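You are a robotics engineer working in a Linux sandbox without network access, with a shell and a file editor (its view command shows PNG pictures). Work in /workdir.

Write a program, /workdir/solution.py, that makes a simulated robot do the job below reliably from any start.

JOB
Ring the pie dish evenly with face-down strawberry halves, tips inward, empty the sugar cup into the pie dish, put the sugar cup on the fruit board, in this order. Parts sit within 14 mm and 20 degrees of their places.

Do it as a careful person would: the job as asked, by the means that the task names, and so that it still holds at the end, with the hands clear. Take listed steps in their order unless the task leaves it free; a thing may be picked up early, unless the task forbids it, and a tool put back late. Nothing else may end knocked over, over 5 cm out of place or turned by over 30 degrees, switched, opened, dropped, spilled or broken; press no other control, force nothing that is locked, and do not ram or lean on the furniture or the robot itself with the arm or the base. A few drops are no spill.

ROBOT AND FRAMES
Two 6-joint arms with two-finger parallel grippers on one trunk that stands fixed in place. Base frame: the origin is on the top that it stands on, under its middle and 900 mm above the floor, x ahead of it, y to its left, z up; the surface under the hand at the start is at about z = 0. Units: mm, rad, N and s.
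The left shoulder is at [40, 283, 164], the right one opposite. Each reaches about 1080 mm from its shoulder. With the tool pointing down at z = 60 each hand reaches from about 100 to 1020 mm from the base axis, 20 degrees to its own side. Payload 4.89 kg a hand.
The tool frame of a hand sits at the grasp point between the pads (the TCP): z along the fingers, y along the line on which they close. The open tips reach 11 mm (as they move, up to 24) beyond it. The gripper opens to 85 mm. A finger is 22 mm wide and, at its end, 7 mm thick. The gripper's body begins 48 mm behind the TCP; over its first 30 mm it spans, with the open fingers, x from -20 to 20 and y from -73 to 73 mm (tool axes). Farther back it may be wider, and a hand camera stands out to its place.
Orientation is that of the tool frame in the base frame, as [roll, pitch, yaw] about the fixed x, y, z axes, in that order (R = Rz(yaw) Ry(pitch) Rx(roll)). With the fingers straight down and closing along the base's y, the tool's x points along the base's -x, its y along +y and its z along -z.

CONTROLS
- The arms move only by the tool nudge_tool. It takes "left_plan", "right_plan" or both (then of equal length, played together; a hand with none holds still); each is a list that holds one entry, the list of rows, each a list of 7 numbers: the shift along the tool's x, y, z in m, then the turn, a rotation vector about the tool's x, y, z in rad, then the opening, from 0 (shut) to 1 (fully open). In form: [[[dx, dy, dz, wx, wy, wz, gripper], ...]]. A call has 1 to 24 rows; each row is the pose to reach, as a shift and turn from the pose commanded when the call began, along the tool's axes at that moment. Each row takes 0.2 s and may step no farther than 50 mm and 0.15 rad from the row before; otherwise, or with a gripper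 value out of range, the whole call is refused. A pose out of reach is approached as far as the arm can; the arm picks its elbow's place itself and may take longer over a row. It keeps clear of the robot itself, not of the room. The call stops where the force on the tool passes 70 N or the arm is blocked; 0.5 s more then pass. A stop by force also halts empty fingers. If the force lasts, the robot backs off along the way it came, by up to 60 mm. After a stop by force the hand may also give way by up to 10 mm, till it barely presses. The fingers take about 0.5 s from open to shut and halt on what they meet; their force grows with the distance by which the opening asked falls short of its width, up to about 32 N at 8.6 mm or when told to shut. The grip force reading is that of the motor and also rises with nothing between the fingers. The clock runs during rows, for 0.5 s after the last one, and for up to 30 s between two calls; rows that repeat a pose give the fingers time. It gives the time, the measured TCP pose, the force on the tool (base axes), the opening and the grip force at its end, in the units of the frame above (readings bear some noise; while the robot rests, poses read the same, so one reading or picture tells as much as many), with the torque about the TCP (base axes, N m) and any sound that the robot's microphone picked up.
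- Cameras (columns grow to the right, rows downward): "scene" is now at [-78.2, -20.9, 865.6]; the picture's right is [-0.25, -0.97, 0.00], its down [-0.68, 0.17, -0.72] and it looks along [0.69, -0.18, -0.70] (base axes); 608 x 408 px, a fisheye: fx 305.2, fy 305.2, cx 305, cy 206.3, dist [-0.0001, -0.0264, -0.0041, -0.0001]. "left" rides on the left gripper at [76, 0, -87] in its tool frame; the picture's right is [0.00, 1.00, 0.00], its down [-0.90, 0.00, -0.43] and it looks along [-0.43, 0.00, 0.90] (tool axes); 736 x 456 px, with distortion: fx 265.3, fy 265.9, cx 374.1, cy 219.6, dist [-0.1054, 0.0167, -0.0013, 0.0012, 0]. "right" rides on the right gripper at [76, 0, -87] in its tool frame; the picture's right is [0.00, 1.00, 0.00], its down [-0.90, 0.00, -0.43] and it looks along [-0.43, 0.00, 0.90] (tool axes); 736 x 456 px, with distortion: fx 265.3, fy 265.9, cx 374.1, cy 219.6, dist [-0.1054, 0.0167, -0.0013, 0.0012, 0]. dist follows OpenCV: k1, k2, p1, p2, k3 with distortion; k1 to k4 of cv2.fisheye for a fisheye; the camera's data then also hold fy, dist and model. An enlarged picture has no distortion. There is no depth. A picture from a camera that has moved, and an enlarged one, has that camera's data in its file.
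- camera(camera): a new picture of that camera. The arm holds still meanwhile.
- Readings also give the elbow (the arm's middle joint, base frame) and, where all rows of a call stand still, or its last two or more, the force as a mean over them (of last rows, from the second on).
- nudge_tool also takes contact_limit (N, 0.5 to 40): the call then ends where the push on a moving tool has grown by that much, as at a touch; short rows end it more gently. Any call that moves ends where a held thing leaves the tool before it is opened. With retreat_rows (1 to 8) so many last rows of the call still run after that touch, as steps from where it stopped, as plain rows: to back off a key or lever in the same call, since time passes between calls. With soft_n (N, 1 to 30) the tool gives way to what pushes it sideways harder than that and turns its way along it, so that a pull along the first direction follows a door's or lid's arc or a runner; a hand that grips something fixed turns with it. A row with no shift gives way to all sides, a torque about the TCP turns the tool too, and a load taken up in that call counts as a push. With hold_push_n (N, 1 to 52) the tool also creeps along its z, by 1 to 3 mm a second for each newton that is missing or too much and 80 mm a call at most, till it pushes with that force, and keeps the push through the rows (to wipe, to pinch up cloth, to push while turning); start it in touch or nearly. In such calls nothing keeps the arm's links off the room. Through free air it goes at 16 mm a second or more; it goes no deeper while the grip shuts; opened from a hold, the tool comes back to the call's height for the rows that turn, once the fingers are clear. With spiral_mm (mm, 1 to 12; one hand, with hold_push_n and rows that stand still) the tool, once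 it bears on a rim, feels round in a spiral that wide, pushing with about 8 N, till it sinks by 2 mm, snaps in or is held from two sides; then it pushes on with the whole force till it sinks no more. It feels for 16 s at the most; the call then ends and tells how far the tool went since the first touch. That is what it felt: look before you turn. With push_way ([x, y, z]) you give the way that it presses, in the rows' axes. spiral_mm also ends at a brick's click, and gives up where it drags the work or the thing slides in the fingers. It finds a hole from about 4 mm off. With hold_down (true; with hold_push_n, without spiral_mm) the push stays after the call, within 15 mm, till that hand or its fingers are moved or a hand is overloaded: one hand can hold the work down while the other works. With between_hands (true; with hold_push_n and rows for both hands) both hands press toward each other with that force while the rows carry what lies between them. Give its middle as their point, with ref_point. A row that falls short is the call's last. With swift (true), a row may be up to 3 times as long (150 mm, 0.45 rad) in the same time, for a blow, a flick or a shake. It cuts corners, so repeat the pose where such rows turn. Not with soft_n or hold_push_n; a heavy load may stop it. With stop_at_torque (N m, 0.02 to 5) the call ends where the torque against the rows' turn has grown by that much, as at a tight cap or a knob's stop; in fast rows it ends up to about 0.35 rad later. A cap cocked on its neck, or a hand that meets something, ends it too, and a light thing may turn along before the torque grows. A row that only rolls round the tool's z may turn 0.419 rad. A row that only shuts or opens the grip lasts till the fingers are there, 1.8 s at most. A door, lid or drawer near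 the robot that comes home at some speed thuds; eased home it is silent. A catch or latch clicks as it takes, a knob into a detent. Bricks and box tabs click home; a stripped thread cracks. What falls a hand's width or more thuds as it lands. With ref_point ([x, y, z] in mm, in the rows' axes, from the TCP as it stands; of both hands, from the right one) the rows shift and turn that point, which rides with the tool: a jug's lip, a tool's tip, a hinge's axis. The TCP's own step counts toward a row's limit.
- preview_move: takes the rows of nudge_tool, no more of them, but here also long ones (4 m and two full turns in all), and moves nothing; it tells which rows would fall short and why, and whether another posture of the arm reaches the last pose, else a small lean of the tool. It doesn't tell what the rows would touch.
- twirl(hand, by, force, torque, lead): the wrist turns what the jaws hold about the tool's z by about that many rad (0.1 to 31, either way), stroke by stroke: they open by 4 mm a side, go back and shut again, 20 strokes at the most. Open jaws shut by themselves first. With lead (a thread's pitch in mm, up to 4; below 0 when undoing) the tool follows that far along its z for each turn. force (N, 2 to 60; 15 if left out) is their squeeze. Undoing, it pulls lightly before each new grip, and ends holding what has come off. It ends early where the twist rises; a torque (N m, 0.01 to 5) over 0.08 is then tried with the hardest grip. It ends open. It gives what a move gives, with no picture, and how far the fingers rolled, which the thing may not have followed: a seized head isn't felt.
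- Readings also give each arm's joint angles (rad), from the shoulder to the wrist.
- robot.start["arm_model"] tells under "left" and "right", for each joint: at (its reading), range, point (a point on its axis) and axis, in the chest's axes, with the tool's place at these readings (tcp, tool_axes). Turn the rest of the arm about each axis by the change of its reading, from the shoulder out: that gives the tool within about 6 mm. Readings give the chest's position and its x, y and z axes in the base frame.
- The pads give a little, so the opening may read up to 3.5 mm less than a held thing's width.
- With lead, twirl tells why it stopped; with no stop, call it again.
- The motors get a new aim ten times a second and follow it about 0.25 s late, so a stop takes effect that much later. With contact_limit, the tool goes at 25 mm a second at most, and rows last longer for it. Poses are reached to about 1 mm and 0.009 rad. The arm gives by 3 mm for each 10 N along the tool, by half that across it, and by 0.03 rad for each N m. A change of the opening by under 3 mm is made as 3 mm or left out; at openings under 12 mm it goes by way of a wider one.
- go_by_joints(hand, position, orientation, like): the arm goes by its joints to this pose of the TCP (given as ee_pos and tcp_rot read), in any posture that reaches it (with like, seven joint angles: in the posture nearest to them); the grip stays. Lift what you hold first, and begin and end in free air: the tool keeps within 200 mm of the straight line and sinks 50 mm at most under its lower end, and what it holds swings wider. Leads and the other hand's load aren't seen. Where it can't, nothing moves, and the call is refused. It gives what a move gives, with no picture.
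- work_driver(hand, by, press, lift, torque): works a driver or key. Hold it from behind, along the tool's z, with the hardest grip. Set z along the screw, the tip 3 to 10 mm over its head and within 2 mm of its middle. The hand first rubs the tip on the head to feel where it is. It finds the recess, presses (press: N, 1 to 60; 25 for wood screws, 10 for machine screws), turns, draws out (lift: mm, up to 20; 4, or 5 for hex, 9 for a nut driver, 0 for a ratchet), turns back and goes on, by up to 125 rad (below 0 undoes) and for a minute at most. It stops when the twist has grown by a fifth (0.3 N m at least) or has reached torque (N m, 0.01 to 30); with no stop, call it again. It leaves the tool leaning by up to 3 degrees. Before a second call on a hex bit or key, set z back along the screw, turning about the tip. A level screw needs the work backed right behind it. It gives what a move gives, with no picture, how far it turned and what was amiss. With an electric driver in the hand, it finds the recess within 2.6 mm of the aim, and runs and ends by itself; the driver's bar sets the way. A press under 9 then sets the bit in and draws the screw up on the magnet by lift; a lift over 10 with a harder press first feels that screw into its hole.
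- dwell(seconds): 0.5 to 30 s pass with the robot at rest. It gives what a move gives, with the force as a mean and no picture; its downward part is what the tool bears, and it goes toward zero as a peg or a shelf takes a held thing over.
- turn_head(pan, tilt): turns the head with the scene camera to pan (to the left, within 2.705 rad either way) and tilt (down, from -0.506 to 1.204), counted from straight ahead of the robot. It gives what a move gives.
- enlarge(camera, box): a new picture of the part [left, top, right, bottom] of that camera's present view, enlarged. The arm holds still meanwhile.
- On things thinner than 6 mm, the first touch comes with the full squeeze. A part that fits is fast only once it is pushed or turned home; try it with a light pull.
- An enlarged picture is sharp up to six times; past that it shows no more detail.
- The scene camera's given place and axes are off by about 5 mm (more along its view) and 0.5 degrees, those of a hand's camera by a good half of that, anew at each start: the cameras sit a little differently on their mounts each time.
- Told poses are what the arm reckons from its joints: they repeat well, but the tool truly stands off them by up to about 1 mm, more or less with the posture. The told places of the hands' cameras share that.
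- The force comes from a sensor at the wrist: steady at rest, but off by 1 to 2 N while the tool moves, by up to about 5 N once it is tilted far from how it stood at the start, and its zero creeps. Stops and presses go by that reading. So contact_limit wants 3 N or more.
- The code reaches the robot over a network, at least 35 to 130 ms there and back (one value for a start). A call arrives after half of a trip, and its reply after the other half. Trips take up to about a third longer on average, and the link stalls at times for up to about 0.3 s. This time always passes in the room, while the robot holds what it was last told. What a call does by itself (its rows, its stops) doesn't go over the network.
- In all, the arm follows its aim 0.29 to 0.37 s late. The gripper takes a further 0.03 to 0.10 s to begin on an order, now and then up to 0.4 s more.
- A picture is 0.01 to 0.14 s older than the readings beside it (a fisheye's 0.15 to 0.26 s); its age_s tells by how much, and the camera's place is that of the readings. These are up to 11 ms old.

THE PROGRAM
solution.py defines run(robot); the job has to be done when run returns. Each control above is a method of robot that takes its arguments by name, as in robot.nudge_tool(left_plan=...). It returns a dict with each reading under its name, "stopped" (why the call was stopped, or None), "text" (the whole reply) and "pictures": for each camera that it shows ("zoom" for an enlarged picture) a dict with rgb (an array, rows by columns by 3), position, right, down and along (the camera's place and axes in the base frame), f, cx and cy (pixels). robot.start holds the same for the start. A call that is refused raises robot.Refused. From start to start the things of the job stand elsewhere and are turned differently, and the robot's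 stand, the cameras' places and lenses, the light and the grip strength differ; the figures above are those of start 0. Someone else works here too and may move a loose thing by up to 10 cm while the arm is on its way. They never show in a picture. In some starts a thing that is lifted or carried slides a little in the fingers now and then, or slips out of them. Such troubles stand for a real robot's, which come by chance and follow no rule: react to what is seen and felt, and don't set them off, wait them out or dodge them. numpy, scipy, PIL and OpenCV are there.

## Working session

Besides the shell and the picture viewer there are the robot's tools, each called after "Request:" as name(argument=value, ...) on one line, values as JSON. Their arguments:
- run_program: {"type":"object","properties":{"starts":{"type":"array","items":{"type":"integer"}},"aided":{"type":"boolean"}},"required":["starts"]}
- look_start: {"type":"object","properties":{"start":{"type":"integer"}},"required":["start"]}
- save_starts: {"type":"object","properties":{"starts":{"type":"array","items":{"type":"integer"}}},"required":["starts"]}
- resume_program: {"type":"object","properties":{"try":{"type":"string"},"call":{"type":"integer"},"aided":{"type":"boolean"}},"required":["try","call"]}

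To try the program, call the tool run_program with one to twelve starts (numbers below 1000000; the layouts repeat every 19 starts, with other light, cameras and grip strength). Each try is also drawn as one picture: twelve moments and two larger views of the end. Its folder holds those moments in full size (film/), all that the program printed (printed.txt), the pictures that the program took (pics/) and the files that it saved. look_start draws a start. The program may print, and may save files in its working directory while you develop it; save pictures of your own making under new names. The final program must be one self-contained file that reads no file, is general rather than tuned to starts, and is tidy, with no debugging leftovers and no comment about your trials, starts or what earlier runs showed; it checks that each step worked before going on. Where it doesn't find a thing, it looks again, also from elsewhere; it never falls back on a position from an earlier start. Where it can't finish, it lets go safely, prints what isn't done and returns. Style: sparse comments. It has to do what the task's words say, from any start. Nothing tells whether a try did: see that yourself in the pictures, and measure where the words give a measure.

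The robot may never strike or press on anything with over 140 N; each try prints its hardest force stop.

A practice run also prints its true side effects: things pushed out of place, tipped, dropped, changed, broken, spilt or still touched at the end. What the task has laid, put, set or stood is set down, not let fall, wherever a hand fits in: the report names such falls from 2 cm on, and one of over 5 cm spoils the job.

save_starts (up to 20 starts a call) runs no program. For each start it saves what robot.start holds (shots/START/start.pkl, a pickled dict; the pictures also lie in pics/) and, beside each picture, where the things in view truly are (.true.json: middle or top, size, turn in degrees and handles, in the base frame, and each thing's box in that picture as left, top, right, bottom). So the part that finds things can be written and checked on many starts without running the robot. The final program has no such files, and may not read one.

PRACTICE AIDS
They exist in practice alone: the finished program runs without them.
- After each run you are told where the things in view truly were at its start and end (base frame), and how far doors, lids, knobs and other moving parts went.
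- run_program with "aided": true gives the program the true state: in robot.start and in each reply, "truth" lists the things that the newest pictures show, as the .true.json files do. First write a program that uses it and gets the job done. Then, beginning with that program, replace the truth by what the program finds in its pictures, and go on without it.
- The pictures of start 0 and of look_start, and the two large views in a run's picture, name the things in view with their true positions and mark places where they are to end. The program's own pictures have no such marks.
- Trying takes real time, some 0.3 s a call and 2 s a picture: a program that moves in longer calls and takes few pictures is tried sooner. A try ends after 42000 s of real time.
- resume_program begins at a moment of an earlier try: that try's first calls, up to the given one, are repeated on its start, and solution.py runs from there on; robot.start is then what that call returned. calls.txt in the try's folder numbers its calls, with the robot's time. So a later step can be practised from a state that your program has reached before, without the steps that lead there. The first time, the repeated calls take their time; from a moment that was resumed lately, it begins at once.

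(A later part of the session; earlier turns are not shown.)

```bash
cd /workdir && sed -n 754,877p solution.py; sed -n 484,524p solution.py; ls
```

```text
    # ------------------------------------------------------------ planning the ring

    def places(self, phase):
        return [(self.dish + RING_R * unit(angle), wrap(angle + np.pi)) for angle in phase + circle(self.count)]

    def sort_ring(self, phase):
        """For the ring at this phase: its free places, and the halves in the dish that are on none."""
        free, misplaced = [], list(self.inside)
        for xy, tip in self.places(phase):
            sitting = [k for k, half in enumerate(misplaced) if half.misfit < GOOD_FIT and not half.face_up
                       and dist(half.xy, xy) < self.tolerance[0] and abs(wrap(half.tip - tip)) < self.tolerance[1]]
            if sitting:
                misplaced.pop(sitting[0])
            else:
                free.append((xy, tip))
        return free, misplaced

    def ring_phases(self):
        """The phase that the halves in the dish have set, or else a choice of phases."""
        angles = np.array([bearing(half.xy - self.dish) for half in self.inside])
        if len(angles):
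            phase = min(angles, key=lambda angle: len(self.sort_ring(angle)[0]))
            off = wrap((angles - phase) * self.count) / self.count
            phase += off[np.abs(off) < 0.12].mean()
            if len(self.sort_ring(phase)[0]) < self.count:
                return [phase]
        return circle(8) / self.count

    def way_to_carry(self, half, xy, tip):
        """The handiest (effort, arm, flip) to take a half to a place; flip 0 has the camera on the tip's side."""
        ways = [(1000.0, None, 0.0)]
        for arm in self.arms:
            for flip in (0.0, np.pi):
                ends = [(grip_point(*end), end[1] + np.pi + flip) for end in ((half.xy, half.tip), (xy, tip))]
                if all(arm.reaches(spot, TRAVEL_Z, yaw) for spot, yaw in ends):
                    swing = abs(arm.unwound(*ends[0]) - arm.unwound(*ends[1]))
                    stretch = max(dist(spot, arm.base) for spot, _ in ends)
                    effort = swing + max(stretch - 800, 0) / 30 + 2 * (arm is not self.arm) + 1.5 * (flip > 0)
                    ways.append((effort, arm, flip))
        return min(ways, key=lambda way: way[0])

    def match(self, phase, ready):
        """Matches loose halves to free places; gives the whole effort, a ready half to go first and its place."""
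        free, misplaced = self.sort_ring(phase)
        loose = misplaced + self.outside
        effort = np.array([[self.way_to_carry(half, *place)[0] for place in free] for half in loose])
        for i, half in enumerate(loose):
            for k, (xy, _) in enumerate(free):
                if any(other is not half and dist(other.xy, xy) < 50 for other in misplaced):
                    effort[i, k] += 100
        pairs = list(zip(*linear_sum_assignment(effort)))
        first = [(i, k) for i, k in pairs if any(loose[i] is half for half in ready)]
        if not first:
            return np.inf, ready[0], None
        i, k = min(first, key=lambda pair: effort[pair] + dist(loose[pair[0]].xy, free[pair[1]][0]) / 80)
        return sum(effort[pair] for pair in pairs), loose[i], free[k] if effort[i, k] < 100 else None

    def free_spots(self, half):
        """Places on the board with no other half near, the nearest to the dish first."""
        spots = Grid(self.board.xy, 132, 12).xy.reshape(-1, 2)
        return [xy for xy in spots[np.argsort(dist(spots, self.dish))] if off_board(self.board, xy) < -30
                and dist(xy, half.xy) > 20 and all(dist(xy, other.xy) > 52 for other in self.neighbours(half))]

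    def turning_spot(self, half):
        arm, others = self.nearest_arm(self.board.xy), self.neighbours(half)
        for xy, tip in product(self.free_spots(half), -arm.outward * np.radians([120, 135, 105, 90, 60])):
            if off_board(self.board, xy) < -45 and self.way_to_carry(half, xy, tip)[1] and all(
                    self.can_turn(arm, Half(xy + 6 * way, tip, BOARD_Z, 0.0, True), others) for way in unit(circle(4))):
                return xy, tip
        return None

    def resting_spot(self, half):
        for xy, tip in product(self.free_spots(half), half.tip + circle(6)):
            room = self.grip_room(Half(xy, tip, BOARD_Z, 0.0, False), self.neighbours(half))
            if room > 6 and self.way_to_carry(half, xy, tip)[1]:
                return xy, tip
        raise GiveUp("a strawberry half is out of reach")

    def slide_goals(self, half):
        """(Cost, goal) of the slides that may free a half for the fingers; the cost is below zero if they do."""
        others = self.neighbours(half)
        at_first = min(self.room(rim_of(half), half.z, others), 0)
        for way in unit(circle(36)):
            cost = 3.0 * sum(dist(xy, half.xy) < 15 and way @ tried > 0.9 for xy, tried in self.slides)
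            for length in (9, 14, 20, 28, *range(36, 140, 10)):
                moved = half._replace(xy=half.xy + length * way)
                cost += max(at_first - 1.5 - self.room(rim_of(moved), half.z, others), 0) ** 2 / 2
                if cost > 40 or (half.z == BOARD_Z and off_board(self.board, moved.xy) > -10):
                    break
                astray = max(abs(self.aside(moved.xy) + 25) - 85, 0) / 4 * (half.z == 0)
                room = self.grip_room(moved, others)
                yield cost + astray + length / 40 - min(room, 10) / 2 + 6 * (room < 2.5), moved.xy

    def slide_hold(self, half, goal, height):
        """The best (arm, xy, z, yaw, gap) to slide a half: under the fingertips, or loosely between the fingers."""
        move, holds = goal - half.xy, []
        if height == PRESS_HEIGHT:
            middle, gap, turns, others = grip_point(half.xy, half.tip), SLIDE_GAP, circle(8), []
        else:
            reach = (rim_of(half)[:, :2] - half.xy) @ move / dist(move)
            middle = half.xy + (reach.min() + reach.max()) / 2 * move / dist(move)
            gap, turns, others = round(np.ptp(reach) + 7), circle(2), self.neighbours(half)
        for turn, shift in product(turns, (0, -4, 4, -8, 8)):
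            yaw = bearing(move) + np.pi / 2 + turn
            xy, z = middle + shift * unit(yaw), half.z + height + tips(gap)
            room = min(self.room(hand_at(xy + share * move, z, yaw, 0.0, gap), half.z, others)
                       for share in np.linspace(0, 1, 6))
            for arm in self.arms:
                if room > 1 and arm.reaches(xy, TRAVEL_Z, yaw) and arm.reaches(xy + move, TRAVEL_Z, yaw):
                    effort = 0.3 * (arm is not self.arm) + 0.05 * abs(wrap(yaw - arm.heading(xy)))
                    holds.append((2 * abs(np.sin(turn)) + abs(shift) / 4 - min(room, 4) + effort, arm, xy, z, yaw, gap))
        return min(holds, key=lambda hold: hold[0])[1:] if holds else None

    def best_slide(self, halves):
        """The (cost, half, goal, hold) that best frees one of these; only a face-down half follows the fingertips."""
        plans = [(cost + extra[half.face_up or half.on_end], half, goal, height)
                 for half in halves for cost, goal in self.slide_goals(half)
                 for height, extra in ((PRESS_HEIGHT, (0, 6)), (3.5, (5, 0)), (8, (6, 0.5)), (13.5, (9, 3.5)))]
        for cost, half, goal, height in sorted(plans, key=lambda plan: plan[0])[:500]:
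            hold = self.slide_hold(half, goal, height)
            if hold:
                return cost, half, goal, hold
        return np.inf, halves[0], None, None



# ---------------------------------------------------------------- the job

COUNTER_MIDDLE, COUNTER_REACH = np.array([620.0, 0.0]), np.array([240.0, 700.0])
RING_R = 53.0            # the cut ends then lie just inside the dish's wall
GRIP_BACK = 7.5          # a half is held this far behind its middle, where it is widest
OPEN_GAP, RELEASE_GAP, SLIDE_GAP = 47.0, 41.5, 14.0
FLANK_GAP = 35.35        # where the pads first touch a face-down half
RIM_GAP = 37.0           # and one that lies otherwise
PRESS_HEIGHT = 15.0      # where the fingertips meet the back of a half
CARRY_Z = 71.5           # a held half just clears the dish's rim
CUP_GRIP_Z, CUP_CARRY_Z, CUP_GAP = 30.0, 77.0, 62.0
CUP_LEAN, POUR_LEAN = np.radians(56), np.radians(-70)


class GiveUp(Exception):
    pass


def grip_point(xy, tip):
    return xy - GRIP_BACK * unit(tip)


def rim_of(half):
    rim = ON_END[np.abs(ON_END[:, 2] - 10) < 1] if half.on_end else FACE_DOWN[FACE_DOWN[:, 2] < 0.1]
    flat = half.xy + rim[:, :2] @ [unit(half.tip), unit(half.tip + np.pi / 2)]
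    return np.c_[flat, np.full(len(flat), half.z + (11 if half.face_up or half.on_end else 1))]


def turning_poses(half):
    """Where the hand takes a face-up or standing half, and where it has turned that half past its balance."""
    poses = ((-10, 29, 22), (3, 27, -22)) if half.on_end else ((-19.7, 24.5, 63), (-0.5, 31.5, -52))
    return [(half.xy + along * unit(half.tip), half.z + height, half.tip + np.pi, np.radians(lean))
            for along, height, lean in poses]


def likely_cups(views):
    rims = find_rims(views, COUNTER_MIDDLE, COUNTER_REACH, CUP_R, CUP_H, 1.5, 16)
    return [xy for xy, _ in sorted(rims, key=lambda rim: -rim[1] - steel_look(views, rim[0], CUP_H))[:3]]

base.py
build.py
cupdrop.py
drop.py
endpics.py
ends.py
exp1.py
exp10.py
exp11.py
exp12.py
exp13.py
exp14_tail.py
exp15_tail.py
exp16_tail.py
exp17_tail.py
exp18_tail.py
exp19_tail.py
exp2.py
exp3.py
exp4_tail.py
exp5_tail.py
exp6_tail.py
exp7_tail.py
exp8_tail.py
exp9_tail.py
final_v1.py
fitshape.py
gs.py
judge.py
mkres.py
mont.py
pics
rec.py
res.py
runs
shots
slips.py
solution.py
src
start0
stop3.py
summ.py
t1.py
t2.py
t3.py
t4.py
t5.py
t6.py
t7.py
t8.py
t9.py
tab.py
vis0.py
```

```bash
cd /workdir && cmp solution.py final_v1.py && cmp solution.py runs/052_start220/solution.py && cmp solution.py runs/050_start201/solution.py && echo "solution.py is the version that ran all 20 tries"; grep -n "open(\|truth\|imread\|imwrite\|pickle" solution.py
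```

```text
solution.py is the version that ran all 20 tries
```

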